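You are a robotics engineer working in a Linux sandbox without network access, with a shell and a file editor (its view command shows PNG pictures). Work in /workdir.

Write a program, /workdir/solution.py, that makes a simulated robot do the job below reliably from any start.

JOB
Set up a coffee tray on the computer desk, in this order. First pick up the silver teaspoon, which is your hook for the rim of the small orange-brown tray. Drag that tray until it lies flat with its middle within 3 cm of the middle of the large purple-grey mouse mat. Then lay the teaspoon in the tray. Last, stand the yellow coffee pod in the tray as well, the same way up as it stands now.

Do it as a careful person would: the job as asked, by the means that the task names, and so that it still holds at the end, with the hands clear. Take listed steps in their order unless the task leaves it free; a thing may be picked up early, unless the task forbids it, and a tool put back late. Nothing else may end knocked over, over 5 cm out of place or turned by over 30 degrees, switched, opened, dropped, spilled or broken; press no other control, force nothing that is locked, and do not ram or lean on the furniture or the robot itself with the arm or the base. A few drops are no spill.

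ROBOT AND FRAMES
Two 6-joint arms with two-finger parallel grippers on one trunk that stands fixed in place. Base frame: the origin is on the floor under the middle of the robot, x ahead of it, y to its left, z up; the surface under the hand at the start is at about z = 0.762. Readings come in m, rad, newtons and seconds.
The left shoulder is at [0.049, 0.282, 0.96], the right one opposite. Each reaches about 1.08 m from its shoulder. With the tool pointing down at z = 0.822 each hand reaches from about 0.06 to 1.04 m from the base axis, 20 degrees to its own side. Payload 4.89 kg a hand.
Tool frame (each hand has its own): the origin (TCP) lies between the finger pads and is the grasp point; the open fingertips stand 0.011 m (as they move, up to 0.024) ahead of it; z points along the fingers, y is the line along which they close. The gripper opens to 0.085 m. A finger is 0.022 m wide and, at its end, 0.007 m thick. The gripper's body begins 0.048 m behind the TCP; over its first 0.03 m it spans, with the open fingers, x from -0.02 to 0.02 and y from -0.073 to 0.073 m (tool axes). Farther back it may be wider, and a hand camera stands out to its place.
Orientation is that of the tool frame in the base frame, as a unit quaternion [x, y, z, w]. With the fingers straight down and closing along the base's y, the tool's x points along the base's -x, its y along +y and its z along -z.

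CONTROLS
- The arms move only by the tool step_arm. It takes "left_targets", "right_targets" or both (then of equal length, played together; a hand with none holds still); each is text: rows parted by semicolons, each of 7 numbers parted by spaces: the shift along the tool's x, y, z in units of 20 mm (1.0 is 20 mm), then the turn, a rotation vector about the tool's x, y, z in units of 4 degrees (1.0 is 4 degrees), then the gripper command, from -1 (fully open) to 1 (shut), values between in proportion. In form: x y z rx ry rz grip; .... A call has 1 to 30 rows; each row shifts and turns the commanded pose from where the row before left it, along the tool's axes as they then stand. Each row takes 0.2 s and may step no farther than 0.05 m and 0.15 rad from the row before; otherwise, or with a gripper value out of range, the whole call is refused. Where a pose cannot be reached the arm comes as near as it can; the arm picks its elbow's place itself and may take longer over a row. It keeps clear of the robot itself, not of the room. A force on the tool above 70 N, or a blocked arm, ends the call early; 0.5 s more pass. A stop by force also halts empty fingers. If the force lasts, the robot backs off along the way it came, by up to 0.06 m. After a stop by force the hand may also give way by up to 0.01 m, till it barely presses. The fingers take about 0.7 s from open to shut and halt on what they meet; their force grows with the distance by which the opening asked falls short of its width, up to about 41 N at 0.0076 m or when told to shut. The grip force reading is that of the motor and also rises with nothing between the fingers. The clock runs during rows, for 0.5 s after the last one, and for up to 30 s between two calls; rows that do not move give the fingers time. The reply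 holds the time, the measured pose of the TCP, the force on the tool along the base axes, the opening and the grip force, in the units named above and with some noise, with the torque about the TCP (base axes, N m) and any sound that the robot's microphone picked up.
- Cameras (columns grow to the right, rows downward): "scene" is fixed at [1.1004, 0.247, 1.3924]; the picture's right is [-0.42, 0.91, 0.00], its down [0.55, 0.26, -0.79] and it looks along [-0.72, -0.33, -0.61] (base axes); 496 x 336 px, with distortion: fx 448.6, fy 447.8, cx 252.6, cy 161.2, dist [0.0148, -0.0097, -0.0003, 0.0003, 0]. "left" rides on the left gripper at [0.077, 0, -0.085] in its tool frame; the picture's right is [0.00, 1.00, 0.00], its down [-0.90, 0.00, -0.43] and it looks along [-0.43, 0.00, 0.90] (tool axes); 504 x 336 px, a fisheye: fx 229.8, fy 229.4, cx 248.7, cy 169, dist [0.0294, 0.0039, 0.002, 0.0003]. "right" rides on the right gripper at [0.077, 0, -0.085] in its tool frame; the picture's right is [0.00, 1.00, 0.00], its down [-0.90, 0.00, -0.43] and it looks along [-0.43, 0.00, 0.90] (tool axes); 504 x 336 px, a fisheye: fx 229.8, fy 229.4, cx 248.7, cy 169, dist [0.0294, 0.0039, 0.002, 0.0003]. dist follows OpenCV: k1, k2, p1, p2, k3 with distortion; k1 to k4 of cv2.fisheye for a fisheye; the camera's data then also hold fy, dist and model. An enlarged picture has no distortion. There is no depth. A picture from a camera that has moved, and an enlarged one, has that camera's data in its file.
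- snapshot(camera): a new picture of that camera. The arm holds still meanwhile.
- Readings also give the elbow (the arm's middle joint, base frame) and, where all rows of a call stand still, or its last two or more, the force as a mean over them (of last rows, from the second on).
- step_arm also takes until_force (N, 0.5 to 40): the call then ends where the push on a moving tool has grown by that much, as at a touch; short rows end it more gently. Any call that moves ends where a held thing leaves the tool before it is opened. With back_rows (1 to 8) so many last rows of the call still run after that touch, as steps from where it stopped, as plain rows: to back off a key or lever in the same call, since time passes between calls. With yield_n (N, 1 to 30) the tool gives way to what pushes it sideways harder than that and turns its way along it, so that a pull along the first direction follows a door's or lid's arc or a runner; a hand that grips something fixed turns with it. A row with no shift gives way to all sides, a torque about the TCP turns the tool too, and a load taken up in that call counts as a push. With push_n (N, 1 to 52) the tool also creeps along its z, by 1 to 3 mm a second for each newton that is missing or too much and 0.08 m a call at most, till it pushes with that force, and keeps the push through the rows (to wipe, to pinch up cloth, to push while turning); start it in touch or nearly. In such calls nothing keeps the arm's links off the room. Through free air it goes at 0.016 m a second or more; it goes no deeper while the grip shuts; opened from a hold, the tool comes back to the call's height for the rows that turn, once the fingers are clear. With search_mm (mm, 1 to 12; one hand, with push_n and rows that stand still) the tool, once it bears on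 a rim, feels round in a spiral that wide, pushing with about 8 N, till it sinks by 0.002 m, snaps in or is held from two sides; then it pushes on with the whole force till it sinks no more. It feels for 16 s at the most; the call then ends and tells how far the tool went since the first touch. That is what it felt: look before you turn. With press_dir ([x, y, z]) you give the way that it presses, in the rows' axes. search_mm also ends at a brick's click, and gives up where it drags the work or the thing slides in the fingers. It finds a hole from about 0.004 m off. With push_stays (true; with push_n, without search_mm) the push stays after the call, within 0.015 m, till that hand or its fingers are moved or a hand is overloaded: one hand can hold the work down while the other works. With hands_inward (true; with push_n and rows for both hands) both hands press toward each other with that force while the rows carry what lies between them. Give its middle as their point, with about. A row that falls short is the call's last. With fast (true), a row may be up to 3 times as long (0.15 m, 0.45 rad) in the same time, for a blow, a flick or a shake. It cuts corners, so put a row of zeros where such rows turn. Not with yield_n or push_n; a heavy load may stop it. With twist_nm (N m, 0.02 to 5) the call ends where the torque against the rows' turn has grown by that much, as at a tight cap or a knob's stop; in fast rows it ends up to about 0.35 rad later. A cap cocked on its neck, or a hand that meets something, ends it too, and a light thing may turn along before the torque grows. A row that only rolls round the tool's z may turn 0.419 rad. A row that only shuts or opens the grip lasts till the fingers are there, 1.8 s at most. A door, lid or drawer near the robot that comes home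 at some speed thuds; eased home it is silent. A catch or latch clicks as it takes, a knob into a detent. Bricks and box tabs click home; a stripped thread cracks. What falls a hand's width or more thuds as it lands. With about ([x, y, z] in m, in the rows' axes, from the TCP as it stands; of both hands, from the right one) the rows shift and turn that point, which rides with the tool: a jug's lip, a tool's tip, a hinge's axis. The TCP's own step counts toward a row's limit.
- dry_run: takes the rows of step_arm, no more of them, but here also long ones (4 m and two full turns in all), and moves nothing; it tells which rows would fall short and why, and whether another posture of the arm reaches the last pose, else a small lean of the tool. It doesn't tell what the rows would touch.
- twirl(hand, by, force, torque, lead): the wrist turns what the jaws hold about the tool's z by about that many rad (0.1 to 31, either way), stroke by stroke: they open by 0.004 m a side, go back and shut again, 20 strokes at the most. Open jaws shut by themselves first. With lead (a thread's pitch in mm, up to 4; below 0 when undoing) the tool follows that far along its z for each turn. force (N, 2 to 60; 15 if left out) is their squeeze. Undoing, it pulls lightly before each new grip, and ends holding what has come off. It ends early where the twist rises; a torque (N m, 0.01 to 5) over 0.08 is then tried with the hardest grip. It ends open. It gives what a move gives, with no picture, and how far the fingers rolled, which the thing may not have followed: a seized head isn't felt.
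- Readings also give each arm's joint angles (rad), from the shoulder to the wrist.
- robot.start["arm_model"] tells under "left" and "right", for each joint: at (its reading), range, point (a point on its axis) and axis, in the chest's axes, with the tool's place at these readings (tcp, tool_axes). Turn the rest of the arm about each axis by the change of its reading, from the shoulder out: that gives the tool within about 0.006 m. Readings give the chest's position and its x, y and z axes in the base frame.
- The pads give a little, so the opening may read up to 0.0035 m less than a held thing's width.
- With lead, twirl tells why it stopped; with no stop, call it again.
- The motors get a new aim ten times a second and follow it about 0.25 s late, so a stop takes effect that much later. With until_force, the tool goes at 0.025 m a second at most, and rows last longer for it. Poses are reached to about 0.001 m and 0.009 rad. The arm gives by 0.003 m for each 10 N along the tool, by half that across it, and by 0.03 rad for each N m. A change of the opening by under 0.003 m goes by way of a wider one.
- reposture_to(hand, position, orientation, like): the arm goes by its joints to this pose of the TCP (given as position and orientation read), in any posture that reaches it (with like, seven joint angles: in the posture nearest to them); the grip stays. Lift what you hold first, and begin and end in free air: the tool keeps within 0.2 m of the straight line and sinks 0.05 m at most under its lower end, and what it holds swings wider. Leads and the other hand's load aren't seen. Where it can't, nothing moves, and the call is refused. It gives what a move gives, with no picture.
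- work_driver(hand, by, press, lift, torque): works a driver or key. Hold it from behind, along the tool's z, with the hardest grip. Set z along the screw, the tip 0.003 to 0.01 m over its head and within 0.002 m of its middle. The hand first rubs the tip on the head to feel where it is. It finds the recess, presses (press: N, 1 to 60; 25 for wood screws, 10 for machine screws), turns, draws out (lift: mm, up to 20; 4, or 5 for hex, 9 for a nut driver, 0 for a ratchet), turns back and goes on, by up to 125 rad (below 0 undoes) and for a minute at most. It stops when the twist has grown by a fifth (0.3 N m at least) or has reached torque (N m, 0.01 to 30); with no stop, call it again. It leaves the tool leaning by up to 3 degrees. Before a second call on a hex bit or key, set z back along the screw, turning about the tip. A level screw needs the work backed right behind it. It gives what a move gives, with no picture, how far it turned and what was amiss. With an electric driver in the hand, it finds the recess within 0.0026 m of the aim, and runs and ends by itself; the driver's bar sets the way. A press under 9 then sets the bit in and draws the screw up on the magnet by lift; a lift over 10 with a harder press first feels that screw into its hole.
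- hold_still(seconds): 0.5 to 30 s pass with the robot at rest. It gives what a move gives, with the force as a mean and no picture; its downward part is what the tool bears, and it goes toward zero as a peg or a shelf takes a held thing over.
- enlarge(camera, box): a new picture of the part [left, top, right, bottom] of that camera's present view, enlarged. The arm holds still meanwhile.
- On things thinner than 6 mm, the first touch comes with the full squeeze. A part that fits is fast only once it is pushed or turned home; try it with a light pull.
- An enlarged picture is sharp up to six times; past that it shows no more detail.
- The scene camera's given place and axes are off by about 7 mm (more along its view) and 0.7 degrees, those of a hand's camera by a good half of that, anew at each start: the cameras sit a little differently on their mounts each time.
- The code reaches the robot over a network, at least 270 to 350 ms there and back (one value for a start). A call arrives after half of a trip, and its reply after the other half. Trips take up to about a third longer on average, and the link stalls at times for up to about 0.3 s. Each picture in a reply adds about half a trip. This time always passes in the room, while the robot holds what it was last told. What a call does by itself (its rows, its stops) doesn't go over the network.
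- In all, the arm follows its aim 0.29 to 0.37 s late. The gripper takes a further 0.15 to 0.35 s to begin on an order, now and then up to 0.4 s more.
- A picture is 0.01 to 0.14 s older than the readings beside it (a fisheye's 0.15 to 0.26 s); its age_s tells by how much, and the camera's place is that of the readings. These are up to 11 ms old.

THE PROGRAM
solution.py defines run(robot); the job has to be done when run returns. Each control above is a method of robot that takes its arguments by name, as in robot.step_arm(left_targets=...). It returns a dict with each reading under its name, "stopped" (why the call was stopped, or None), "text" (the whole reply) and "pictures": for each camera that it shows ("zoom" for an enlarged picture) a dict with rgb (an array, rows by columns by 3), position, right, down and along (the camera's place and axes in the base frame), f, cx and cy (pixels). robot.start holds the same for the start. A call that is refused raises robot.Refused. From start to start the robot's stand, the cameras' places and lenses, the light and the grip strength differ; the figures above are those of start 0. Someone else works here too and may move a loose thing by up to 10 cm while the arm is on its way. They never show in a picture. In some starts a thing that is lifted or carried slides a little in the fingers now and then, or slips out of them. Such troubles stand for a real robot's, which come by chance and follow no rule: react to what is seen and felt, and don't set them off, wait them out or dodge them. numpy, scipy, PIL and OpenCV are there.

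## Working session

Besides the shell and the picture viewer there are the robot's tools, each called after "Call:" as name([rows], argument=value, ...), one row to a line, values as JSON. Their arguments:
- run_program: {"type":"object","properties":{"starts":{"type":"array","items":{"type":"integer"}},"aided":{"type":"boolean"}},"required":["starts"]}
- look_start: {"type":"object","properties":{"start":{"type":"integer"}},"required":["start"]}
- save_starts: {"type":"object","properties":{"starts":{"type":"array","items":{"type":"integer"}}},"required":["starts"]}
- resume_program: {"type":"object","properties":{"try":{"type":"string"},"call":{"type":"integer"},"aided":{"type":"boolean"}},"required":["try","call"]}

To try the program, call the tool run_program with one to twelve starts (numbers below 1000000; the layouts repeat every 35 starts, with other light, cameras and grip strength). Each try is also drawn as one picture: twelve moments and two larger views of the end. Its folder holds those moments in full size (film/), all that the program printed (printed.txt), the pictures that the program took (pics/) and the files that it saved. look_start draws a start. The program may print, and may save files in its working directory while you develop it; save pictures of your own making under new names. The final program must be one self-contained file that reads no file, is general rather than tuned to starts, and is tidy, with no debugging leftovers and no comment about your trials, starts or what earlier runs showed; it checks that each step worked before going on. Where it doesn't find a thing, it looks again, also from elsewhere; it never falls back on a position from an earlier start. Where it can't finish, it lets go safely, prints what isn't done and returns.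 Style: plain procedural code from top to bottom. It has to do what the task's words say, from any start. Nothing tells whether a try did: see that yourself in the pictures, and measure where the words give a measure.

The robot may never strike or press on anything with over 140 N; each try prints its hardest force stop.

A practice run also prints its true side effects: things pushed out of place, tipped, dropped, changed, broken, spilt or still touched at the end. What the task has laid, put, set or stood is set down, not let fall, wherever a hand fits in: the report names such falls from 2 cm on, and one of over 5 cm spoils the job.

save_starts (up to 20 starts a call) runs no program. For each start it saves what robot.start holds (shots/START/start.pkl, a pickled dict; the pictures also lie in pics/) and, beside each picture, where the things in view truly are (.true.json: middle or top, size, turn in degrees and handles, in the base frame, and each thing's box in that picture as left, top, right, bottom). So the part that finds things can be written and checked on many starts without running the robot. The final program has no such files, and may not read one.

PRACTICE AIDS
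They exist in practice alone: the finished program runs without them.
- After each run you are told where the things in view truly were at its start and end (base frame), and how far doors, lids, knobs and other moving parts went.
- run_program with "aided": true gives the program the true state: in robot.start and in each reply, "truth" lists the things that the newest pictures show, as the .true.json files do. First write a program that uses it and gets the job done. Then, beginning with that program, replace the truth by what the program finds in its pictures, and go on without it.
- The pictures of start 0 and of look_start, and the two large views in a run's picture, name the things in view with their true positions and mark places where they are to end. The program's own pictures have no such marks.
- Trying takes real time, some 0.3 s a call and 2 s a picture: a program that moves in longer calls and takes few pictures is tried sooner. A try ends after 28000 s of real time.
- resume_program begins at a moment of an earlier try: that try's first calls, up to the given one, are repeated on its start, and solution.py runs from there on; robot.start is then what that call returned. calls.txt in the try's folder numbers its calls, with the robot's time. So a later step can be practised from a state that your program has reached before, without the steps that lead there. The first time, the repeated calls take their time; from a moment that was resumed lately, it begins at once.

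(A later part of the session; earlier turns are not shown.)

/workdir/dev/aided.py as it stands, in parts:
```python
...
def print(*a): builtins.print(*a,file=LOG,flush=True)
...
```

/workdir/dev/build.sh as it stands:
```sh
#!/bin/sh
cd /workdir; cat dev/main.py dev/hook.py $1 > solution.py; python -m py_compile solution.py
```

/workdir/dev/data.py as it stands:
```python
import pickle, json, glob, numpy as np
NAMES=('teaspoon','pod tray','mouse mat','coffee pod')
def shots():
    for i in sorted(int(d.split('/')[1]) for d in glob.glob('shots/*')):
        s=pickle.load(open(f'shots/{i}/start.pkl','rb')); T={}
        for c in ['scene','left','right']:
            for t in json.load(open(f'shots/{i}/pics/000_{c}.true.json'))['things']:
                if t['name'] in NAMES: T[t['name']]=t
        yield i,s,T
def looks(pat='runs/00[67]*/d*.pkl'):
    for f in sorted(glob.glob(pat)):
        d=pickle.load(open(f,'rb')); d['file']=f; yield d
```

Call:
run_program(starts=[101,102,103,104,105,106], aided=false)

```text
start 101: the program ran to its end; ended at 221 s after 90 calls; force stops 0; side effects: none; picture: runs/014_start101/film.png
truly, at the start (base frame, m): teaspoon middle [0.431, -0.064, 0.772], turned -45.0 degrees; pod tray middle [0.633, -0.109, 0.772], turned -135.0 degrees; mouse mat middle [0.593, 0.007, 0.763], turned -134.0 degrees; coffee pod middle [0.633, 0.195, 0.784], turned -135.0 degrees; desk lamp cord middle [0.437, -0.325, 0.842]; decimal point key middle [0.748, 0.252, 0.787], slid to -0.0 (shut 0.0, open 0.004); number pad zero key middle [0.766, 0.273, 0.787], slid to -0.0 (shut 0.0, open 0.004); number pad enter key middle [0.75, 0.225, 0.787], slid to -0.0 (shut 0.0, open 0.004); number pad three key middle [0.762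, 0.239, 0.787], slid to -0.0 (shut 0.0, open 0.004); right arrow key middle [0.788, 0.298, 0.787], slid to -0.0 (shut 0.0, open 0.004); number pad two key middle [0.774, 0.254, 0.787], slid to -0.0 (shut 0.0, open 0.004); number pad one key middle [0.787, 0.268, 0.787], slid to -0.0 (shut 0.0, open 0.004); down arrow key middle [0.801, 0.313, 0.787], slid to -0.0 (shut 0.0, open 0.004); number pad six key middle [0.776, 0.227, 0.787], slid to -0.0 (shut 0.0, open 0.004); number pad five key middle [0.789, 0.241, 0.787], slid to -0.0 (shut 0.0, open 0.004); left arrow key middle [0.813, 0.327, 0.787], slid to -0.0 (shut 0.0, open 0.004)
truly, at the end (base frame, m): teaspoon middle [0.572, 0.013, 0.776], turned -137.0 degrees; pod tray middle [0.585, 0.002, 0.772], turned -137.0 degrees; mouse mat middle [0.593, 0.007, 0.763], turned -134.0 degrees; coffee pod middle [0.627, 0.002, 0.788], turned -135.0 degrees; corner studio speaker middle [0.467, -0.741, 1.197], turned -177.0 degrees; ballpoint pen middle [0.772, -0.139, 0.838], turned -135.0 degrees; ballpoint pen middle [0.793, -0.118, 0.838], turned -135.0 degrees; desk lamp cord middle [0.437, -0.325, 0.842]; ballpoint pen middle [0.779, -0.168, 0.838], turned -135.0 degrees; ballpoint pen middle [0.8, -0.147, 0.838], turned -135.0 degrees; ballpoint pen middle [0.822, -0.125, 0.838], turned -135.0 degrees; trinket pot lid middle [0.732, -0.223, 0.84], turned -135.0 degrees; desk lamp middle [0.561, -0.319, 0.995], turned -135.0 degrees; computer glass door middle [0.731, -0.323, 1.044], turned to 0.0 degrees (shut 0.0, open 100.0); ballpoint pen middle [0.808, -0.176, 0.838], turned -135.0 degrees; ballpoint pen middle [0.829, -0.155, 0.838], turned -135.0 degrees
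truly, parts that move: decimal point key slides from 0 (shut) to 4 (open) mm: -0 at the start, -0 to -0 on the way, -0 at the end; number pad zero key slides from 0 (shut) to 4 (open) mm: -0 at the start, -0 to -0 on the way, -0 at the end; number pad enter key slides from 0 (shut) to 4 (open) mm: -0 at the start, -0 to -0 on the way, -0 at the end; number pad three key slides from 0 (shut) to 4 (open) mm: -0 at the start, -0 to -0 on the way, -0 at the end; right arrow key slides from 0 (shut) to 4 (open) mm: -0 at the start, -0 to -0 on the way, -0 at the end; number pad two key slides from 0 (shut) to 4 (open) mm: -0 at the start, -0 to -0 on the way, -0 at the end; number pad one key slides from 0 (shut) to 4 (open) mm: -0 at the start, -0 to -0 on the way, -0 at the end; down arrow key slides from 0 (shut) to 4 (open) mm: -0 at the start, -0 to -0 on the way, -0 at the end
The coffee tray is set up.

start 102: the program ran to its end; ended at 147 s after 60 calls; force stops 0; side effects: none; picture: runs/014_start102/film.png
truly, at the start (base frame, m): teaspoon middle [0.431, -0.064, 0.772], turned -45.0 degrees; pod tray middle [0.633, -0.11, 0.772], turned -135.0 degrees; mouse mat middle [0.593, 0.007, 0.763], turned -134.0 degrees; coffee pod middle [0.633, 0.194, 0.784], turned -135.0 degrees; desk lamp cord middle [0.437, -0.325, 0.842]; decimal point key middle [0.748, 0.252, 0.787], slid to -0.0 (shut 0.0, open 0.004); number pad zero key middle [0.766, 0.273, 0.787], slid to -0.0 (shut 0.0, open 0.004); number pad enter key middle [0.75, 0.225, 0.787], slid to -0.0 (shut 0.0, open 0.004); number pad three key middle [0.762, 0.239, 0.787], slid to -0.0 (shut 0.0, open 0.004); right arrow key middle [0.788, 0.298, 0.787], slid to -0.0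 (shut 0.0, open 0.004); number pad two key middle [0.774, 0.254, 0.787], slid to -0.0 (shut 0.0, open 0.004); number pad one key middle [0.787, 0.268, 0.787], slid to -0.0 (shut 0.0, open 0.004); down arrow key middle [0.801, 0.313, 0.787], slid to -0.0 (shut 0.0, open 0.004); number pad six key middle [0.776, 0.227, 0.787], slid to -0.0 (shut 0.0, open 0.004); number pad five key middle [0.789, 0.241, 0.787], slid to -0.0 (shut 0.0, open 0.004); left arrow key middle [0.813, 0.327, 0.787], slid to -0.0 (shut 0.0, open 0.004)
truly, at the end (base frame, m): teaspoon middle [0.57, 0.017, 0.776], turned -136.0 degrees; pod tray middle [0.588, 0.006, 0.772], turned -135.0 degrees; mouse mat middle [0.593, 0.007, 0.763], turned -134.0 degrees; coffee pod middle [0.603, -0.01, 0.788], turned -136.0 degrees; corner studio speaker middle [0.467, -0.741, 1.197], turned -177.0 degrees; ballpoint pen middle [0.772, -0.139, 0.838], turned -135.0 degrees; ballpoint pen middle [0.793, -0.118, 0.838], turned -135.0 degrees; desk lamp cord middle [0.437, -0.325, 0.842]; ballpoint pen middle [0.779, -0.169, 0.838], turned -135.0 degrees; ballpoint pen middle [0.8, -0.147, 0.838], turned -135.0 degrees; ballpoint pen middle [0.822, -0.126, 0.838], turned -135.0 degrees; trinket pot lid middle [0.732, -0.223, 0.84], turned -135.0 degrees; desk lamp middle [0.561, -0.319, 0.995], turned -135.0 degrees; ballpoint pen middle [0.808, -0.176, 0.838], turned -135.0 degrees; number pad enter key middle [0.75, 0.225, 0.787], slid to -0.0 (shut 0.0, open 0.004); computer glass door middle [0.731, -0.323, 1.044], turned to 0.0 degrees (shut 0.0, open 100.0)
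truly, parts that move: decimal point key slides from 0 (shut) to 4 (open) mm: -0 at the start, -0 to -0 on the way, -0 at the end; number pad zero key slides from 0 (shut) to 4 (open) mm: -0 at the start, -0 to -0 on the way, -0 at the end; number pad enter key slides from 0 (shut) to 4 (open) mm: -0 at the start, -0 to -0 on the way, -0 at the end; number pad three key slides from 0 (shut) to 4 (open) mm: -0 at the start, -0 to -0 on the way, -0 at the end; right arrow key slides from 0 (shut) to 4 (open) mm: -0 at the start, -0 to -0 on the way, -0 at the end; number pad two key slides from 0 (shut) to 4 (open) mm: -0 at the start, -0 to -0 on the way, -0 at the end; number pad one key slides from 0 (shut) to 4 (open) mm: -0 at the start, -0 to -0 on the way, -0 at the end; down arrow key slides from 0 (shut) to 4 (open) mm: -0 at the start, -0 to -0 on the way, -0 at the end
The coffee tray is set up.

start 103: the program ran to its end; ended at 127 s after 51 calls; force stops 0; side effects: none; picture: runs/014_start103/film.png
truly, at the start (base frame, m): teaspoon middle [0.431, -0.064, 0.772], turned -45.0 degrees; pod tray middle [0.633, -0.11, 0.772], turned -135.0 degrees; mouse mat middle [0.593, 0.007, 0.763], turned -134.0 degrees; coffee pod middle [0.633, 0.194, 0.784], turned -135.0 degrees; number pad enter key middle [0.75, 0.225, 0.787], slid to -0.0 (shut 0.0, open 0.004); decimal point key middle [0.748, 0.252, 0.787], slid to -0.0 (shut 0.0, open 0.004); number pad three key middle [0.762, 0.239, 0.787], slid to -0.0 (shut 0.0, open 0.004); desk lamp cord middle [0.437, -0.325, 0.842]; number pad six key middle [0.776, 0.227, 0.787], slid to -0.0 (shut 0.0, open 0.004); number pad zero key middle [0.766, 0.273, 0.787], slid to -0.0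 (shut 0.0, open 0.004); number pad two key middle [0.774, 0.254, 0.787], slid to -0.0 (shut 0.0, open 0.004); plus key middle [0.778, 0.2, 0.787], slid to -0.0 (shut 0.0, open 0.004); number pad five key middle [0.789, 0.241, 0.787], slid to -0.0 (shut 0.0, open 0.004); number pad nine key middle [0.791, 0.214, 0.787], slid to -0.0 (shut 0.0, open 0.004); number pad one key middle [0.787, 0.268, 0.787], slid to -0.0 (shut 0.0, open 0.004); subtract key middle [0.793, 0.188, 0.787], slid to -0.0 (shut 0.0, open 0.004)
truly, at the end (base frame, m): teaspoon middle [0.566, 0.032, 0.776], turned -151.0 degrees; pod tray middle [0.587, 0.015, 0.772], turned -129.0 degrees; mouse mat middle [0.593, 0.007, 0.763], turned -134.0 degrees; coffee pod middle [0.57, -0.031, 0.788], turned -135.0 degrees; corner studio speaker middle [0.467, -0.741, 1.197], turned -177.0 degrees; ballpoint pen middle [0.772, -0.139, 0.838], turned -135.0 degrees; ballpoint pen middle [0.793, -0.118, 0.838], turned -135.0 degrees; desk lamp cord middle [0.437, -0.325, 0.842]; ballpoint pen middle [0.779, -0.169, 0.838], turned -135.0 degrees; ballpoint pen middle [0.8, -0.147, 0.838], turned -135.0 degrees; ballpoint pen middle [0.822, -0.126, 0.838], turned -135.0 degrees; trinket pot lid middle [0.732, -0.223, 0.84], turned -135.0 degrees; desk lamp middle [0.561, -0.319, 0.995], turned -135.0 degrees; number pad enter key middle [0.75, 0.225, 0.787], slid to -0.0 (shut 0.0, open 0.004); ballpoint pen middle [0.808, -0.176, 0.838], turned -135.0 degrees; computer glass door middle [0.731, -0.323, 1.044], turned to 0.0 degrees (shut 0.0, open 100.0)
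truly, parts that move: number pad enter key slides from 0 (shut) to 4 (open) mm: -0 at the start, -0 to -0 on the way, -0 at the end; decimal point key slides from 0 (shut) to 4 (open) mm: -0 at the start, -0 to -0 on the way, -0 at the end; number pad three key slides from 0 (shut) to 4 (open) mm: -0 at the start, -0 to -0 on the way, -0 at the end; number pad six key slides from 0 (shut) to 4 (open) mm: -0 at the start, -0 to -0 on the way, -0 at the end; number pad zero key slides from 0 (shut) to 4 (open) mm: -0 at the start, -0 to -0 on the way, -0 at the end; number pad two key slides from 0 (shut) to 4 (open) mm: -0 at the start, -0 to -0 on the way, -0 at the end; plus key slides from 0 (shut) to 4 (open) mm: -0 at the start, -0 to -0 on the way, -0 at the end; number pad five key slides from 0 (shut) to 4 (open) mm: -0 at the start, -0 to -0 on the way, -0 at the end
The coffee tray is set up.

start 104: the program ran to its end; ended at 128 s after 51 calls; force stops 0; side effects: none; picture: runs/014_start104/film.png
truly, at the start (base frame, m): teaspoon middle [0.431, -0.064, 0.772], turned -45.0 degrees; pod tray middle [0.633, -0.11, 0.772], turned -135.0 degrees; mouse mat middle [0.593, 0.007, 0.763], turned -134.0 degrees; coffee pod middle [0.633, 0.194, 0.784], turned -135.0 degrees; desk lamp cord middle [0.437, -0.325, 0.842]; decimal point key middle [0.748, 0.252, 0.787], slid to -0.0 (shut 0.0, open 0.004); number pad zero key middle [0.766, 0.273, 0.787], slid to -0.0 (shut 0.0, open 0.004); number pad enter key middle [0.75, 0.225, 0.787], slid to -0.0 (shut 0.0, open 0.004); right arrow key middle [0.788, 0.298, 0.787], slid to -0.0 (shut 0.0, open 0.004); number pad three key middle [0.762, 0.239, 0.787], slid to -0.0 (shut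 0.0, open 0.004); number pad two key middle [0.774, 0.254, 0.787], slid to -0.0 (shut 0.0, open 0.004); number pad one key middle [0.787, 0.268, 0.787], slid to -0.0 (shut 0.0, open 0.004); down arrow key middle [0.801, 0.313, 0.787], slid to -0.0 (shut 0.0, open 0.004); number pad six key middle [0.776, 0.227, 0.787], slid to -0.0 (shut 0.0, open 0.004); left arrow key middle [0.813, 0.327, 0.787], slid to -0.0 (shut 0.0, open 0.004); number pad five key middle [0.789, 0.241, 0.787], slid to -0.0 (shut 0.0, open 0.004)
truly, at the end (base frame, m): teaspoon middle [0.568, 0.021, 0.776], turned -156.0 degrees; pod tray middle [0.59, 0.005, 0.772], turned -134.0 degrees; mouse mat middle [0.593, 0.007, 0.763], turned -134.0 degrees; coffee pod middle [0.574, -0.036, 0.788], turned -136.0 degrees; corner studio speaker middle [0.467, -0.741, 1.197], turned -177.0 degrees; ballpoint pen middle [0.772, -0.139, 0.838], turned -135.0 degrees; ballpoint pen middle [0.793, -0.118, 0.838], turned -135.0 degrees; desk lamp cord middle [0.437, -0.325, 0.842]; ballpoint pen middle [0.779, -0.169, 0.838], turned -135.0 degrees; ballpoint pen middle [0.8, -0.147, 0.838], turned -135.0 degrees; ballpoint pen middle [0.822, -0.126, 0.838], turned -135.0 degrees; trinket pot lid middle [0.732, -0.223, 0.84], turned -135.0 degrees; desk lamp middle [0.561, -0.319, 0.995], turned -135.0 degrees; computer glass door middle [0.731, -0.323, 1.044], turned to 0.0 degrees (shut 0.0, open 100.0); ballpoint pen middle [0.808, -0.176, 0.838], turned -135.0 degrees; number pad enter key middle [0.75, 0.225, 0.787], slid to -0.0 (shut 0.0, open 0.004)
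truly, parts that move: decimal point key slides from 0 (shut) to 4 (open) mm: -0 at the start, -0 to -0 on the way, -0 at the end; number pad zero key slides from 0 (shut) to 4 (open) mm: -0 at the start, -0 to -0 on the way, -0 at the end; number pad enter key slides from 0 (shut) to 4 (open) mm: -0 at the start, -0 to -0 on the way, -0 at the end; right arrow key slides from 0 (shut) to 4 (open) mm: -0 at the start, -0 to -0 on the way, -0 at the end; number pad three key slides from 0 (shut) to 4 (open) mm: -0 at the start, -0 to -0 on the way, -0 at the end; number pad two key slides from 0 (shut) to 4 (open) mm: -0 at the start, -0 to -0 on the way, -0 at the end; number pad one key slides from 0 (shut) to 4 (open) mm: -0 at the start, -0 to -0 on the way, -0 at the end; down arrow key slides from 0 (shut) to 4 (open) mm: -0 at the start, -0 to -0 on the way, -0 at the end
The coffee tray is set up.

start 105: the program ran to its end; ended at 145 s after 58 calls; force stops 0; side effects: none; picture: runs/014_start105/film.png
truly, at the start (base frame, m): teaspoon middle [0.431, -0.134, 0.772], turned -45.0 degrees; pod tray middle [0.633, -0.18, 0.772], turned -135.0 degrees; mouse mat middle [0.593, -0.064, 0.763], turned -134.0 degrees; coffee pod middle [0.633, 0.124, 0.784], turned -135.0 degrees; desk lamp cord middle [0.437, -0.396, 0.842]; number pad enter key middle [0.75, 0.154, 0.787], slid to -0.0 (shut 0.0, open 0.004); decimal point key middle [0.748, 0.181, 0.787], slid to -0.0 (shut 0.0, open 0.004); number pad three key middle [0.762, 0.169, 0.787], slid to -0.0 (shut 0.0, open 0.004); number pad zero key middle [0.766, 0.203, 0.787], slid to -0.0 (shut 0.0, open 0.004); number pad six key middle [0.776, 0.156, 0.787], slid to -0.0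 (shut 0.0, open 0.004); plus key middle [0.778, 0.129, 0.787], slid to -0.0 (shut 0.0, open 0.004); number pad two key middle [0.774, 0.183, 0.787], slid to -0.0 (shut 0.0, open 0.004); number pad nine key middle [0.791, 0.144, 0.787], slid to -0.0 (shut 0.0, open 0.004); number pad five key middle [0.789, 0.17, 0.787], slid to -0.0 (shut 0.0, open 0.004); subtract key middle [0.793, 0.117, 0.787], slid to -0.0 (shut 0.0, open 0.004); desk lamp middle [0.561, -0.39, 0.995], turned -135.0 degrees
truly, at the end (base frame, m): teaspoon middle [0.584, -0.046, 0.776], turned -134.0 degrees; pod tray middle [0.595, -0.062, 0.772], turned -134.0 degrees; mouse mat middle [0.593, -0.064, 0.763], turned -134.0 degrees; coffee pod middle [0.618, -0.075, 0.788], turned -135.0 degrees; desk lamp cord middle [0.437, -0.396, 0.842]; corner studio speaker middle [0.467, -0.812, 1.197], turned -177.0 degrees; ballpoint pen middle [0.772, -0.21, 0.838], turned -135.0 degrees; ballpoint pen middle [0.793, -0.189, 0.838], turned -135.0 degrees; ballpoint pen middle [0.779, -0.239, 0.838], turned -135.0 degrees; desk lamp middle [0.561, -0.39, 0.995], turned -135.0 degrees; ballpoint pen middle [0.8, -0.218, 0.838], turned -135.0 degrees; ballpoint pen middle [0.822, -0.196, 0.838], turned -135.0 degrees; trinket pot lid middle [0.732, -0.293, 0.84], turned -135.0 degrees; ballpoint pen middle [0.808, -0.247, 0.838], turned -135.0 degrees; computer glass door middle [0.731, -0.394, 1.044], turned to 0.0 degrees (shut 0.0, open 100.0); ballpoint pen middle [0.829, -0.225, 0.838], turned -135.0 degrees
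truly, parts that move: number pad enter key slides from 0 (shut) to 4 (open) mm: -0 at the start, -0 to -0 on the way, -0 at the end; decimal point key slides from 0 (shut) to 4 (open) mm: -0 at the start, -0 to -0 on the way, -0 at the end; number pad three key slides from 0 (shut) to 4 (open) mm: -0 at the start, -0 to -0 on the way, -0 at the end; number pad zero key slides from 0 (shut) to 4 (open) mm: -0 at the start, -0 to -0 on the way, -0 at the end; number pad six key slides from 0 (shut) to 4 (open) mm: -0 at the start, -0 to -0 on the way, -0 at the end; plus key slides from 0 (shut) to 4 (open) mm: -0 at the start, -0 to -0 on the way, -0 at the end; number pad two key slides from 0 (shut) to 4 (open) mm: -0 at the start, -0 to -0 on the way, -0 at the end; number pad nine key slides from 0 (shut) to 4 (open) mm: -0 at the start, -0 to -0 on the way, -0 at the end
The coffee tray is set up.

start 106: the program ran to its end; ended at 130 s after 59 calls; force stops 0; side effects: none; picture: runs/014_start106/film.png
truly, at the start (base frame, m): teaspoon middle [0.35, 0.21, 0.772], turned 0.0 degrees; pod tray middle [0.525, 0.32, 0.772], turned -90.0 degrees; mouse mat middle [0.415, 0.374, 0.763], turned -89.0 degrees; coffee pod middle [0.31, 0.535, 0.784], turned -90.0 degrees; desk lamp cord middle [0.539, 0.029, 0.842]; desk lamp middle [0.623, 0.121, 0.995], turned -90.0 degrees; desk lamp button middle [0.64, 0.09, 0.779], slid to -0.0 (shut 0.0, open 0.003); number pad enter key middle [0.371, 0.639, 0.787], slid to -0.0 (shut 0.0, open 0.004); plus key middle [0.409, 0.642, 0.787], slid to -0.0 (shut 0.0, open 0.004); subtract key middle [0.428, 0.643, 0.787], slid to -0.0 (shut 0.0, open 0.004); number pad three key middle [0.37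, 0.658, 0.787], slid to -0.0 (shut 0.0, open 0.004); decimal point key middle [0.351, 0.657, 0.787], slid to -0.0 (shut 0.0, open 0.004); number pad six key middle [0.389, 0.659, 0.787], slid to -0.0 (shut 0.0, open 0.004); number pad nine key middle [0.408, 0.661, 0.787], slid to -0.0 (shut 0.0, open 0.004); multiply key middle [0.427, 0.662, 0.787], slid to -0.0 (shut 0.0, open 0.004); number pad two key middle [0.368, 0.677, 0.787], slid to -0.0 (shut 0.0, open 0.004)
truly, at the end (base frame, m): teaspoon middle [0.392, 0.378, 0.776], turned 89.0 degrees; pod tray middle [0.412, 0.376, 0.772], turned -91.0 degrees; mouse mat middle [0.415, 0.374, 0.763], turned -89.0 degrees; coffee pod middle [0.44, 0.382, 0.788], turned -90.0 degrees; ballpoint pen middle [0.644, 0.397, 0.838], turned -90.0 degrees; ballpoint pen middle [0.644, 0.427, 0.838], turned -90.0 degrees; ballpoint pen middle [0.67, 0.381, 0.838], turned -90.0 degrees; ballpoint pen middle [0.67, 0.412, 0.838], turned -90.0 degrees; ballpoint pen middle [0.67, 0.442, 0.838], turned -90.0 degrees; trinket pot lid middle [0.675, 0.31, 0.84], turned -90.0 degrees; number pad enter key middle [0.371, 0.639, 0.787], slid to -0.0 (shut 0.0, open 0.004); ballpoint pen middle [0.696, 0.397, 0.838], turned -90.0 degrees; plus key middle [0.409, 0.642, 0.787], slid to -0.0 (shut 0.0, open 0.004); ballpoint pen middle [0.696, 0.427, 0.838], turned -90.0 degrees; subtract key middle [0.428, 0.643, 0.787], slid to -0.0 (shut 0.0, open 0.004); computer glass door middle [0.745, 0.238, 1.044], turned to 0.0 degrees (shut 0.0, open 100.0)
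truly, parts that move: desk lamp button slides from 0 (shut) to 3 (open) mm: -0 at the start, -0 to -0 on the way, -0 at the end; number pad enter key slides from 0 (shut) to 4 (open) mm: -0 at the start, -0 to -0 on the way, -0 at the end; plus key slides from 0 (shut) to 4 (open) mm: -0 at the start, -0 to -0 on the way, -0 at the end; subtract key slides from 0 (shut) to 4 (open) mm: -0 at the start, -0 to -0 on the way, -0 at the end; number pad three key slides from 0 (shut) to 4 (open) mm: -0 at the start, -0 to -0 on the way, -0 at the end; decimal point key slides from 0 (shut) to 4 (open) mm: -0 at the start, -0 to -0 on the way, -0 at the end; number pad six key slides from 0 (shut) to 4 (open) mm: -0 at the start, -0 to -0 on the way, -0 at the end; number pad nine key slides from 0 (shut) to 4 (open) mm: -0 at the start, -0 to -0 on the way, -0 at the end
The coffee tray is set up.
```

View /workdir/runs/014_start101/film.png

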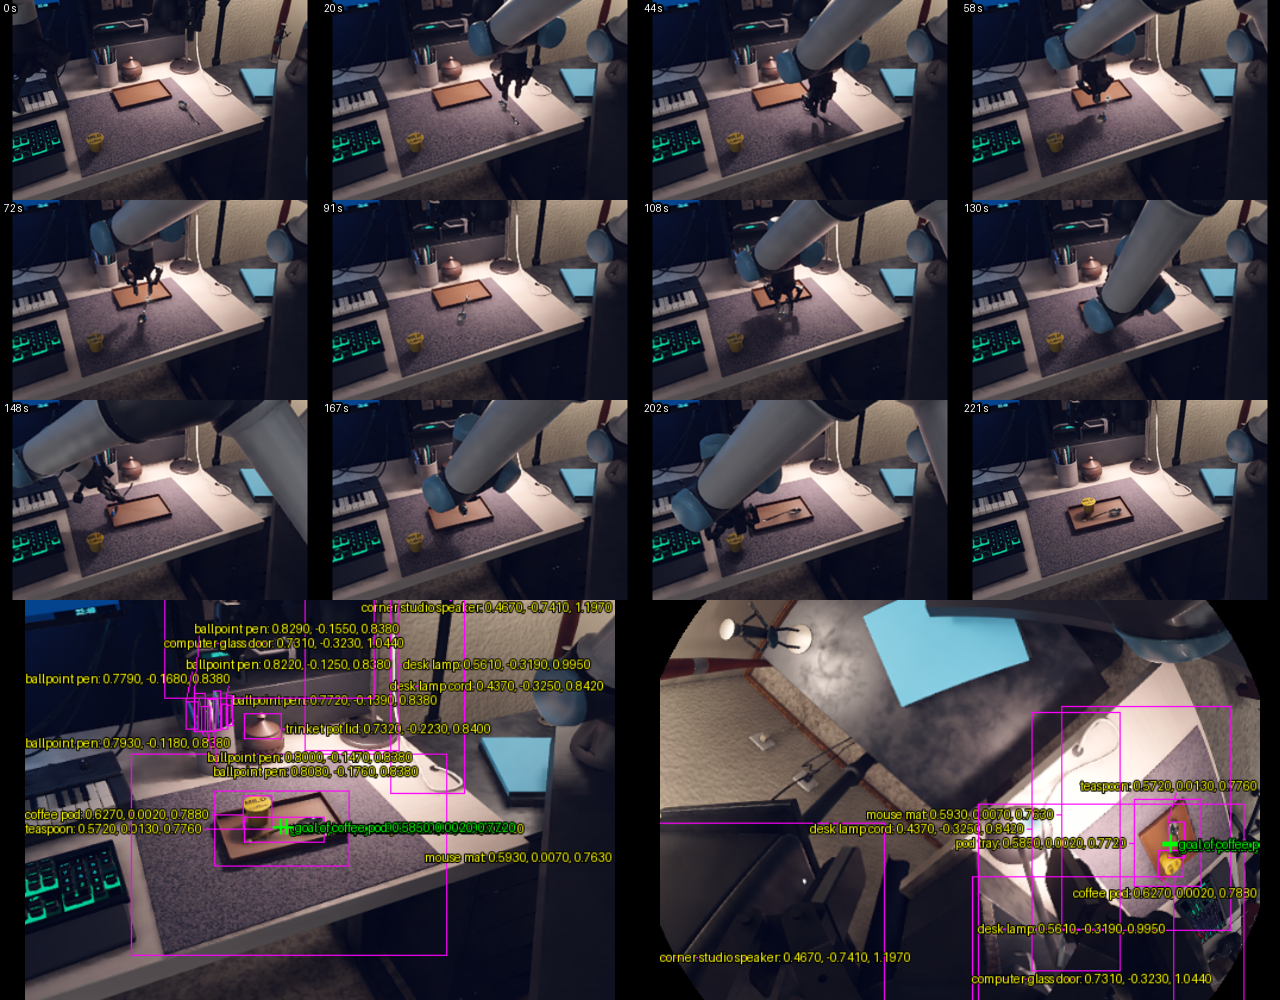

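View /workdir/runs/014_start103/film.png

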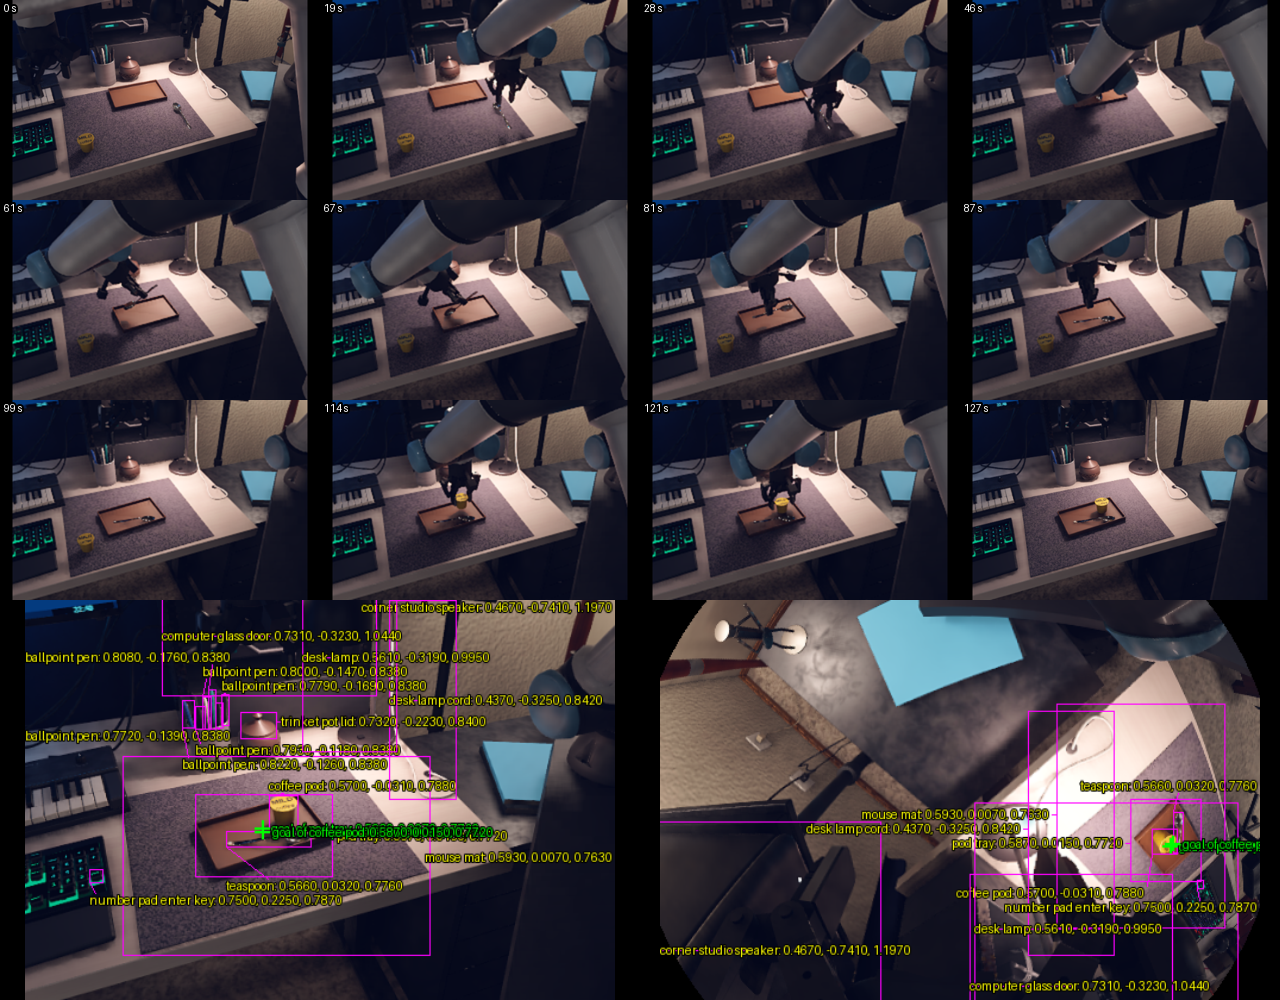

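```bash
cd /workdir && cut -c1-170 runs/014_start101/calls.txt | head -95; ls runs/014_start101 runs/014_start101/pics | head -80
```

```text
1 3.3 s step_arm
2 7.3 s step_arm
3 7.7 s snapshot
4 19.8 s step_arm
5 20.2 s snapshot
6 24.3 s step_arm
7 24.6 s snapshot
8 26.5 s step_arm
9 26.8 s snapshot
10 34.9 s step_arm
11 39.3 s step_arm
12 39.6 s snapshot
13 43.7 s step_arm
14 44.0 s snapshot
15 47.8 s step_arm
16 49.0 s step_arm
17 50.9 s step_arm
18 52.5 s step_arm
19 58.0 s step_arm
20 59.4 s step_arm
21 63.4 s step_arm
22 63.8 s snapshot
23 71.8 s step_arm
24 72.2 s snapshot
25 76.2 s step_arm
26 76.5 s snapshot
27 80.2 s step_arm
28 81.4 s step_arm
29 83.2 s step_arm
30 84.8 s step_arm
31 86.0 s step_arm
32 87.4 s step_arm
33 91.0 s step_arm
34 91.4 s snapshot
35 99.5 s step_arm
36 99.8 s snapshot
37 103.9 s step_arm
38 104.2 s snapshot
39 108.0 s step_arm
40 109.2 s step_arm
41 111.0 s step_arm
42 112.6 s step_arm
43 114.9 s step_arm
44 115.2 s dry_run
45 117.3 s step_arm
46 117.6 s snapshot
47 123.5 s step_arm
48 130.3 s step_arm
49 132.1 s step_arm
50 134.2 s step_arm
51 134.5 s snapshot
52 135.1 s dry_run
53 139.2 s step_arm
54 139.5 s snapshot
55 143.8 s step_arm
56 148.4 s step_arm
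57 150.2 s step_arm
58 154.2 s step_arm
59 154.5 s snapshot
60 155.2 s dry_run
61 156.9 s step_arm
62 157.3 s snapshot
63 161.9 s step_arm
64 165.1 s step_arm
65 166.9 s step_arm
66 168.8 s step_arm
67 169.1 s snapshot
68 169.7 s dry_run
69 172.9 s step_arm
70 177.3 s step_arm
71 179.1 s step_arm
72 180.8 s step_arm
73 182.0 s step_arm
74 188.0 s step_arm
75 188.3 s snapshot
76 193.5 s dry_run
77 197.1 s step_arm
78 197.4 s snapshot
79 201.6 s step_arm
80 202.0 s snapshot
81 204.2 s step_arm
82 205.6 s step_arm
83 208.6 s step_arm
84 208.9 s snapshot
85 213.1 s step_arm
86 214.7 s step_arm
87 216.3 s step_arm
88 217.6 s step_arm
89 220.6 s step_arm
90 220.9 s snapshot
runs/014_start101:
calls.txt
film
film.png
pics
printed.txt
solution.py

runs/014_start101/pics:
000_left.json
000_left.png
000_right.json
000_right.png
000_scene.json
000_scene.png
004_left.json
004_left.png
007_left.json
007_left.png
009_left.json
009_left.png
012_left.json
012_left.png
016_left.json
016_left.png
019_left.json
019_left.png
030_left.json
030_left.png
033_left.json
033_left.png
035_left.json
035_left.png
046_left.json
046_left.png
049_left.json
049_left.png
051_left.json
051_left.png
061_left.json
061_left.png
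068_left.json
068_left.png
072_left.json
072_left.png
078_left.json
078_left.png
082_left.json
082_left.png
088_left.json
088_left.png
098_left.json
098_left.png
101_left.json
101_left.png
104_left.json
104_left.png
108_left.json
108_left.png
115_left.json
115_left.png
```

```bash
cd /workdir && cp dev/main.py dev/main_v14.py && sh dev/build.sh && python - <<'E'
import sys; sys.path.insert(0,'dev')
import data, collections
L=collections.defaultdict(list)
for i,s,T in data.shots():
    if i<35: L[tuple(round(v,2) for v in T['mouse mat']['centre'])].append(i)
for k,v in L.items(): print(k,v)
E
cat dev/summ.py
```

```text
(0.59, -0.06, 0.76) [0, 3, 6, 9]
(0.41, 0.37, 0.76) [1, 4, 7, 10, 12, 14, 16, 18, 20, 22, 24, 26, 28]
(0.59, 0.01, 0.76) [2, 5, 8, 11, 13, 15, 17, 19, 21, 23, 25, 27, 29, 30, 31, 32, 33, 34]
import sys,re,glob,numpy as np
for f in sorted(sum((glob.glob('runs/%s*/log.txt'%a) for a in sys.argv[1:]),[]),key=lambda f:(f[:8],int(re.search(r'start(\d+)',f)[1]))):
    L=open(f).read().split('\n'); ev=[]; w0=None; T={}; worst={}; low={}
    for l in L:
        m=re.match(r'(\w+) (\d+)s .* w([\d.]+) ',l)
        if m:
            who,w=m[1],float(m[3])
            if w0 is not None:
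                if 0.0012<w0<0.012 and w<0.0012: ev.append('SLIP@'+who)
                elif 0.044<w0<0.052 and w<0.043: ev.append('PODSLIP@'+who)
                elif w0>0.015 and w<0.0012: ev.append('EMPTY')
                elif w0>0.015 and w<0.0045: ev.append('flipgrip')
                elif w0>0.015 and w<0.012: ev.append('grip')
                elif 0.0045<w0<0.012 and 0.0012<w<0.0045: ev.append('flip@'+who)
                elif w0>0.08 and 0.035<w<0.055 and who=='take_pod': ev.append('pod')
            w0=w
            if who=='survey' and (not ev or ev[-1]!='S'): ev.append('S')
            if 'leant' in l or 'blocked' in l or 'above 70' in l: ev.append('!!'+l[l.find("['"):][:60])
            if 'thud' in l: ev.append('thud')
        if 'PULL' in l: ev.append('P'+('None' if 'None' in l else ''))
        m=re.match(r'\s+TRUE (\w+) \[(.*?)\] (\S+) (\S+)',l)
        if m: T[m[1]]=(np.array(eval(m[2])),float(m[3]),float(m[4]))
        m=re.match(r'\s+d(\S+) (\w+) (OK|NONE) .* s ([\d.]+)(?: err \[\s*(\S+)\s+(\S+)\s*\] (\S+))?',l)
        if m:
            if m[3]=='NONE': ev.append('no-%s(d%s %s)'%(m[2],m[1],m[4]))
            else:
                low[m[2]]=min(low.get(m[2],9),float(m[4]))
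                if m[5]:
                    e=np.hypot(float(m[5]),float(m[6]))
                    if e>worst.get(m[2],(0,))[0]: worst[m[2]]=(e,m[1])
    fin=''
    if len(T)==4: fin='off %.0fmm turn %.0f spoon tilt %.0f pod z %.3f tilt %.0f'%(1000*np.hypot(*(T['tray'][0]-T['mat'][0])[:2]),(T['tray'][1]-T['mat'][1]+90)%180-90,T['spoon'][2],T['pod'][0][2],T['pod'][2])
    print(f[5:-8],' '.join(ev),'\n     ',fin,'|',' '.join('%s %.0f@d%s/%.2f'%(k,*v,low[k]) for k,v in worst.items()))
```

Call:
run_program(starts=[21,22,23,24,25,26,27,28,29,30,36,39], aided=true)

```text
start 21: the program ran to its end; ended at 149 s after 58 calls; force stops 0; side effects: none; picture: runs/015_start21/film.png
truly, at the start (base frame, m): teaspoon middle [0.431, -0.064, 0.772], turned -45.0 degrees; pod tray middle [0.633, -0.11, 0.772], turned -135.0 degrees; mouse mat middle [0.593, 0.007, 0.763], turned -134.0 degrees; coffee pod middle [0.633, 0.194, 0.784], turned -135.0 degrees; desk lamp cord middle [0.437, -0.325, 0.842]; decimal point key middle [0.748, 0.252, 0.787], slid to -0.0 (shut 0.0, open 0.004); number pad zero key middle [0.766, 0.273, 0.787], slid to -0.0 (shut 0.0, open 0.004); number pad enter key middle [0.75, 0.225, 0.787], slid to -0.0 (shut 0.0, open 0.004); number pad three key middle [0.762, 0.239, 0.787], slid to -0.0 (shut 0.0, open 0.004); number pad two key middle [0.774, 0.254, 0.787], slid to -0.0 (shut 0.0, open 0.004); number pad one key middle [0.787, 0.268, 0.787], slid to -0.0 (shut 0.0, open 0.004); right arrow key middle [0.788, 0.298, 0.787], slid to -0.0 (shut 0.0, open 0.004); number pad six key middle [0.776, 0.227, 0.787], slid to -0.0 (shut 0.0, open 0.004); desk lamp middle [0.561, -0.319, 0.995], turned -135.0 degrees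; number pad five key middle [0.789, 0.241, 0.787], slid to -0.0 (shut 0.0, open 0.004); down arrow key middle [0.801, 0.313, 0.787], slid to -0.0 (shut 0.0, open 0.004)
truly, at the end (base frame, m): teaspoon middle [0.585, 0.014, 0.776], turned -136.0 degrees; pod tray middle [0.596, 0.006, 0.772], turned -136.0 degrees; mouse mat middle [0.593, 0.007, 0.763], turned -134.0 degrees; coffee pod middle [0.632, 0.003, 0.788], turned -136.0 degrees; corner studio speaker middle [0.467, -0.741, 1.197], turned -177.0 degrees; ballpoint pen middle [0.772, -0.139, 0.838], turned -135.0 degrees; ballpoint pen middle [0.793, -0.118, 0.838], turned -135.0 degrees; desk lamp cord middle [0.437, -0.325, 0.842]; ballpoint pen middle [0.779, -0.169, 0.838], turned -135.0 degrees; ballpoint pen middle [0.8, -0.147, 0.838], turned -135.0 degrees; ballpoint pen middle [0.822, -0.126, 0.838], turned -135.0 degrees; trinket pot lid middle [0.732, -0.223, 0.84], turned -135.0 degrees; ballpoint pen middle [0.808, -0.176, 0.838], turned -135.0 degrees; computer glass door middle [0.731, -0.323, 1.044], turned to 0.0 degrees (shut 0.0, open 100.0); ballpoint pen middle [0.829, -0.155, 0.838], turned -135.0 degrees; pen cup middle [0.8, -0.147, 0.812], turned -135.0 degrees
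truly, parts that move: decimal point key slides from 0 (shut) to 4 (open) mm: -0 at the start, -0 to -0 on the way, -0 at the end; number pad zero key slides from 0 (shut) to 4 (open) mm: -0 at the start, -0 to -0 on the way, -0 at the end; number pad enter key slides from 0 (shut) to 4 (open) mm: -0 at the start, -0 to -0 on the way, -0 at the end; number pad three key slides from 0 (shut) to 4 (open) mm: -0 at the start, -0 to -0 on the way, -0 at the end; number pad two key slides from 0 (shut) to 4 (open) mm: -0 at the start, -0 to -0 on the way, -0 at the end; number pad one key slides from 0 (shut) to 4 (open) mm: -0 at the start, -0 to -0 on the way, -0 at the end; right arrow key slides from 0 (shut) to 4 (open) mm: -0 at the start, -0 to -0 on the way, -0 at the end; number pad six key slides from 0 (shut) to 4 (open) mm: -0 at the start, -0 to -0 on the way, -0 at the end
The coffee tray is set up.

start 22: the program ran to its end; ended at 160 s after 80 calls; force stops 0; side effects: none; picture: runs/015_start22/film.png
truly, at the start (base frame, m): teaspoon middle [0.35, 0.21, 0.772], turned 0.0 degrees; pod tray middle [0.525, 0.32, 0.772], turned -90.0 degrees; mouse mat middle [0.415, 0.374, 0.763], turned -89.0 degrees; coffee pod middle [0.31, 0.535, 0.784], turned -90.0 degrees; desk lamp cord middle [0.539, 0.029, 0.842]; desk lamp middle [0.623, 0.121, 0.995], turned -90.0 degrees; subtract key middle [0.428, 0.643, 0.787], slid to -0.0 (shut 0.0, open 0.004); ballpoint pen middle [0.644, 0.427, 0.838], turned -90.0 degrees; plus key middle [0.409, 0.642, 0.787], slid to -0.0 (shut 0.0, open 0.004); highest c synthesizer key middle [0.591, 0.63, 0.794], turned to -0.0 degrees (shut 0.0, open 4.0); computer glass door middle [0.745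, 0.238, 1.044], turned to 0.0 degrees (shut 0.0, open 100.0); multiply key middle [0.427, 0.662, 0.787], slid to -0.0 (shut 0.0, open 0.004); treble b synthesizer key middle [0.586, 0.648, 0.794], turned to -0.0 degrees (shut 0.0, open 4.0); number pad nine key middle [0.408, 0.661, 0.787], slid to -0.0 (shut 0.0, open 0.004); ballpoint pen middle [0.67, 0.442, 0.838], turned -90.0 degrees; number pad enter key middle [0.371, 0.639, 0.787], slid to -0.0 (shut 0.0, open 0.004)
truly, at the end (base frame, m): teaspoon middle [0.389, 0.367, 0.776], turned 76.0 degrees; pod tray middle [0.405, 0.371, 0.772], turned -81.0 degrees; mouse mat middle [0.415, 0.374, 0.763], turned -89.0 degrees; coffee pod middle [0.427, 0.326, 0.788], turned -88.0 degrees; ballpoint pen middle [0.644, 0.397, 0.838], turned -90.0 degrees; ballpoint pen middle [0.644, 0.427, 0.838], turned -90.0 degrees; ballpoint pen middle [0.67, 0.381, 0.838], turned -90.0 degrees; ballpoint pen middle [0.67, 0.412, 0.838], turned -90.0 degrees; ballpoint pen middle [0.67, 0.442, 0.838], turned -90.0 degrees; number pad enter key middle [0.371, 0.639, 0.787], slid to -0.0 (shut 0.0, open 0.004); trinket pot lid middle [0.675, 0.31, 0.84], turned -90.0 degrees; plus key middle [0.409, 0.642, 0.787], slid to -0.0 (shut 0.0, open 0.004); subtract key middle [0.428, 0.643, 0.787], slid to -0.0 (shut 0.0, open 0.004); ballpoint pen middle [0.696, 0.397, 0.838], turned -90.0 degrees; ballpoint pen middle [0.696, 0.427, 0.838], turned -90.0 degrees; pen cup middle [0.67, 0.412, 0.812], turned -90.0 degrees
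truly, parts that move: subtract key slides from 0 (shut) to 4 (open) mm: -0 at the start, -0 to -0 on the way, -0 at the end; plus key slides from 0 (shut) to 4 (open) mm: -0 at the start, -0 to -0 on the way, -0 at the end; highest c synthesizer key turns from 0 (shut) to 4 (open) degrees: -0 at the start, -0 to -0 on the way, -0 at the end; computer glass door turns from 0 (shut) to 100 (open) degrees: 0 at the start, 0 to 0 on the way, 0 at the end; multiply key slides from 0 (shut) to 4 (open) mm: -0 at the start, -0 to -0 on the way, -0 at the end; treble b synthesizer key turns from 0 (shut) to 4 (open) degrees: -0 at the start, -0 to -0 on the way, -0 at the end; number pad nine key slides from 0 (shut) to 4 (open) mm: -0 at the start, -0 to -0 on the way, -0 at the end; number pad enter key slides from 0 (shut) to 4 (open) mm: -0 at the start, -0 to -0 on the way, -0 at the end
The coffee tray is set up.

start 23: the program ran to its end; ended at 131 s after 51 calls; force stops 0; side effects: none; picture: runs/015_start23/film.png
truly, at the start (base frame, m): teaspoon middle [0.431, -0.064, 0.772], turned -45.0 degrees; pod tray middle [0.633, -0.11, 0.772], turned -135.0 degrees; mouse mat middle [0.593, 0.007, 0.763], turned -134.0 degrees; coffee pod middle [0.633, 0.194, 0.784], turned -135.0 degrees; desk lamp cord middle [0.437, -0.325, 0.842]; decimal point key middle [0.748, 0.252, 0.787], slid to -0.0 (shut 0.0, open 0.004); number pad enter key middle [0.75, 0.225, 0.787], slid to -0.0 (shut 0.0, open 0.004); number pad three key middle [0.762, 0.239, 0.787], slid to -0.0 (shut 0.0, open 0.004); number pad zero key middle [0.766, 0.273, 0.787], slid to -0.0 (shut 0.0, open 0.004); number pad two key middle [0.774, 0.254, 0.787], slid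 to -0.0 (shut 0.0, open 0.004); number pad six key middle [0.776, 0.227, 0.787], slid to -0.0 (shut 0.0, open 0.004); computer glass door middle [0.731, -0.323, 1.044], turned to 0.0 degrees (shut 0.0, open 100.0); plus key middle [0.778, 0.2, 0.787], slid to -0.0 (shut 0.0, open 0.004); number pad one key middle [0.787, 0.268, 0.787], slid to -0.0 (shut 0.0, open 0.004); number pad five key middle [0.789, 0.241, 0.787], slid to -0.0 (shut 0.0, open 0.004); number pad nine key middle [0.791, 0.214, 0.787], slid to -0.0 (shut 0.0, open 0.004)
truly, at the end (base frame, m): teaspoon middle [0.581, 0.029, 0.776], turned -134.0 degrees; pod tray middle [0.593, 0.011, 0.772], turned -134.0 degrees; mouse mat middle [0.593, 0.007, 0.763], turned -134.0 degrees; coffee pod middle [0.611, -0.005, 0.788], turned -135.0 degrees; corner studio speaker middle [0.467, -0.741, 1.197], turned -177.0 degrees; ballpoint pen middle [0.772, -0.139, 0.838], turned -135.0 degrees; ballpoint pen middle [0.793, -0.118, 0.838], turned -135.0 degrees; desk lamp cord middle [0.437, -0.325, 0.842]; ballpoint pen middle [0.779, -0.169, 0.838], turned -135.0 degrees; ballpoint pen middle [0.8, -0.147, 0.838], turned -135.0 degrees; ballpoint pen middle [0.822, -0.126, 0.838], turned -135.0 degrees; trinket pot lid middle [0.732, -0.223, 0.84], turned -135.0 degrees; desk lamp middle [0.561, -0.319, 0.995], turned -135.0 degrees; number pad enter key middle [0.75, 0.225, 0.787], slid to -0.0 (shut 0.0, open 0.004); plus key middle [0.778, 0.2, 0.787], slid to -0.0 (shut 0.0, open 0.004); ballpoint pen middle [0.808, -0.176, 0.838], turned -135.0 degrees
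truly, parts that move: decimal point key slides from 0 (shut) to 4 (open) mm: -0 at the start, -0 to -0 on the way, -0 at the end; number pad enter key slides from 0 (shut) to 4 (open) mm: -0 at the start, -0 to -0 on the way, -0 at the end; number pad three key slides from 0 (shut) to 4 (open) mm: -0 at the start, -0 to -0 on the way, -0 at the end; number pad zero key slides from 0 (shut) to 4 (open) mm: -0 at the start, -0 to -0 on the way, -0 at the end; number pad two key slides from 0 (shut) to 4 (open) mm: -0 at the start, -0 to -0 on the way, -0 at the end; number pad six key slides from 0 (shut) to 4 (open) mm: -0 at the start, -0 to -0 on the way, -0 at the end; computer glass door turns from 0 (shut) to 100 (open) degrees: 0 at the start, 0 to 0 on the way, 0 at the end; plus key slides from 0 (shut) to 4 (open) mm: -0 at the start, -0 to -0 on the way, -0 at the end
The coffee tray is set up.

start 24: the program ran to its end; ended at 133 s after 59 calls; force stops 0; side effects: none; picture: runs/015_start24/film.png
truly, at the start (base frame, m): teaspoon middle [0.35, 0.21, 0.772], turned 0.0 degrees; pod tray middle [0.525, 0.32, 0.772], turned -90.0 degrees; mouse mat middle [0.415, 0.374, 0.763], turned -89.0 degrees; coffee pod middle [0.31, 0.535, 0.784], turned -90.0 degrees; desk lamp cord middle [0.539, 0.029, 0.842]; desk lamp middle [0.623, 0.121, 0.995], turned -90.0 degrees; number pad enter key middle [0.371, 0.639, 0.787], slid to -0.0 (shut 0.0, open 0.004); plus key middle [0.409, 0.642, 0.787], slid to -0.0 (shut 0.0, open 0.004); subtract key middle [0.428, 0.643, 0.787], slid to -0.0 (shut 0.0, open 0.004); number pad three key middle [0.37, 0.658, 0.787], slid to -0.0 (shut 0.0, open 0.004); decimal point key middle [0.351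, 0.657, 0.787], slid to -0.0 (shut 0.0, open 0.004); number pad six key middle [0.389, 0.659, 0.787], slid to -0.0 (shut 0.0, open 0.004); number pad nine key middle [0.408, 0.661, 0.787], slid to -0.0 (shut 0.0, open 0.004); multiply key middle [0.427, 0.662, 0.787], slid to -0.0 (shut 0.0, open 0.004); number pad two key middle [0.368, 0.677, 0.787], slid to -0.0 (shut 0.0, open 0.004); number pad five key middle [0.387, 0.678, 0.787], slid to -0.0 (shut 0.0, open 0.004)
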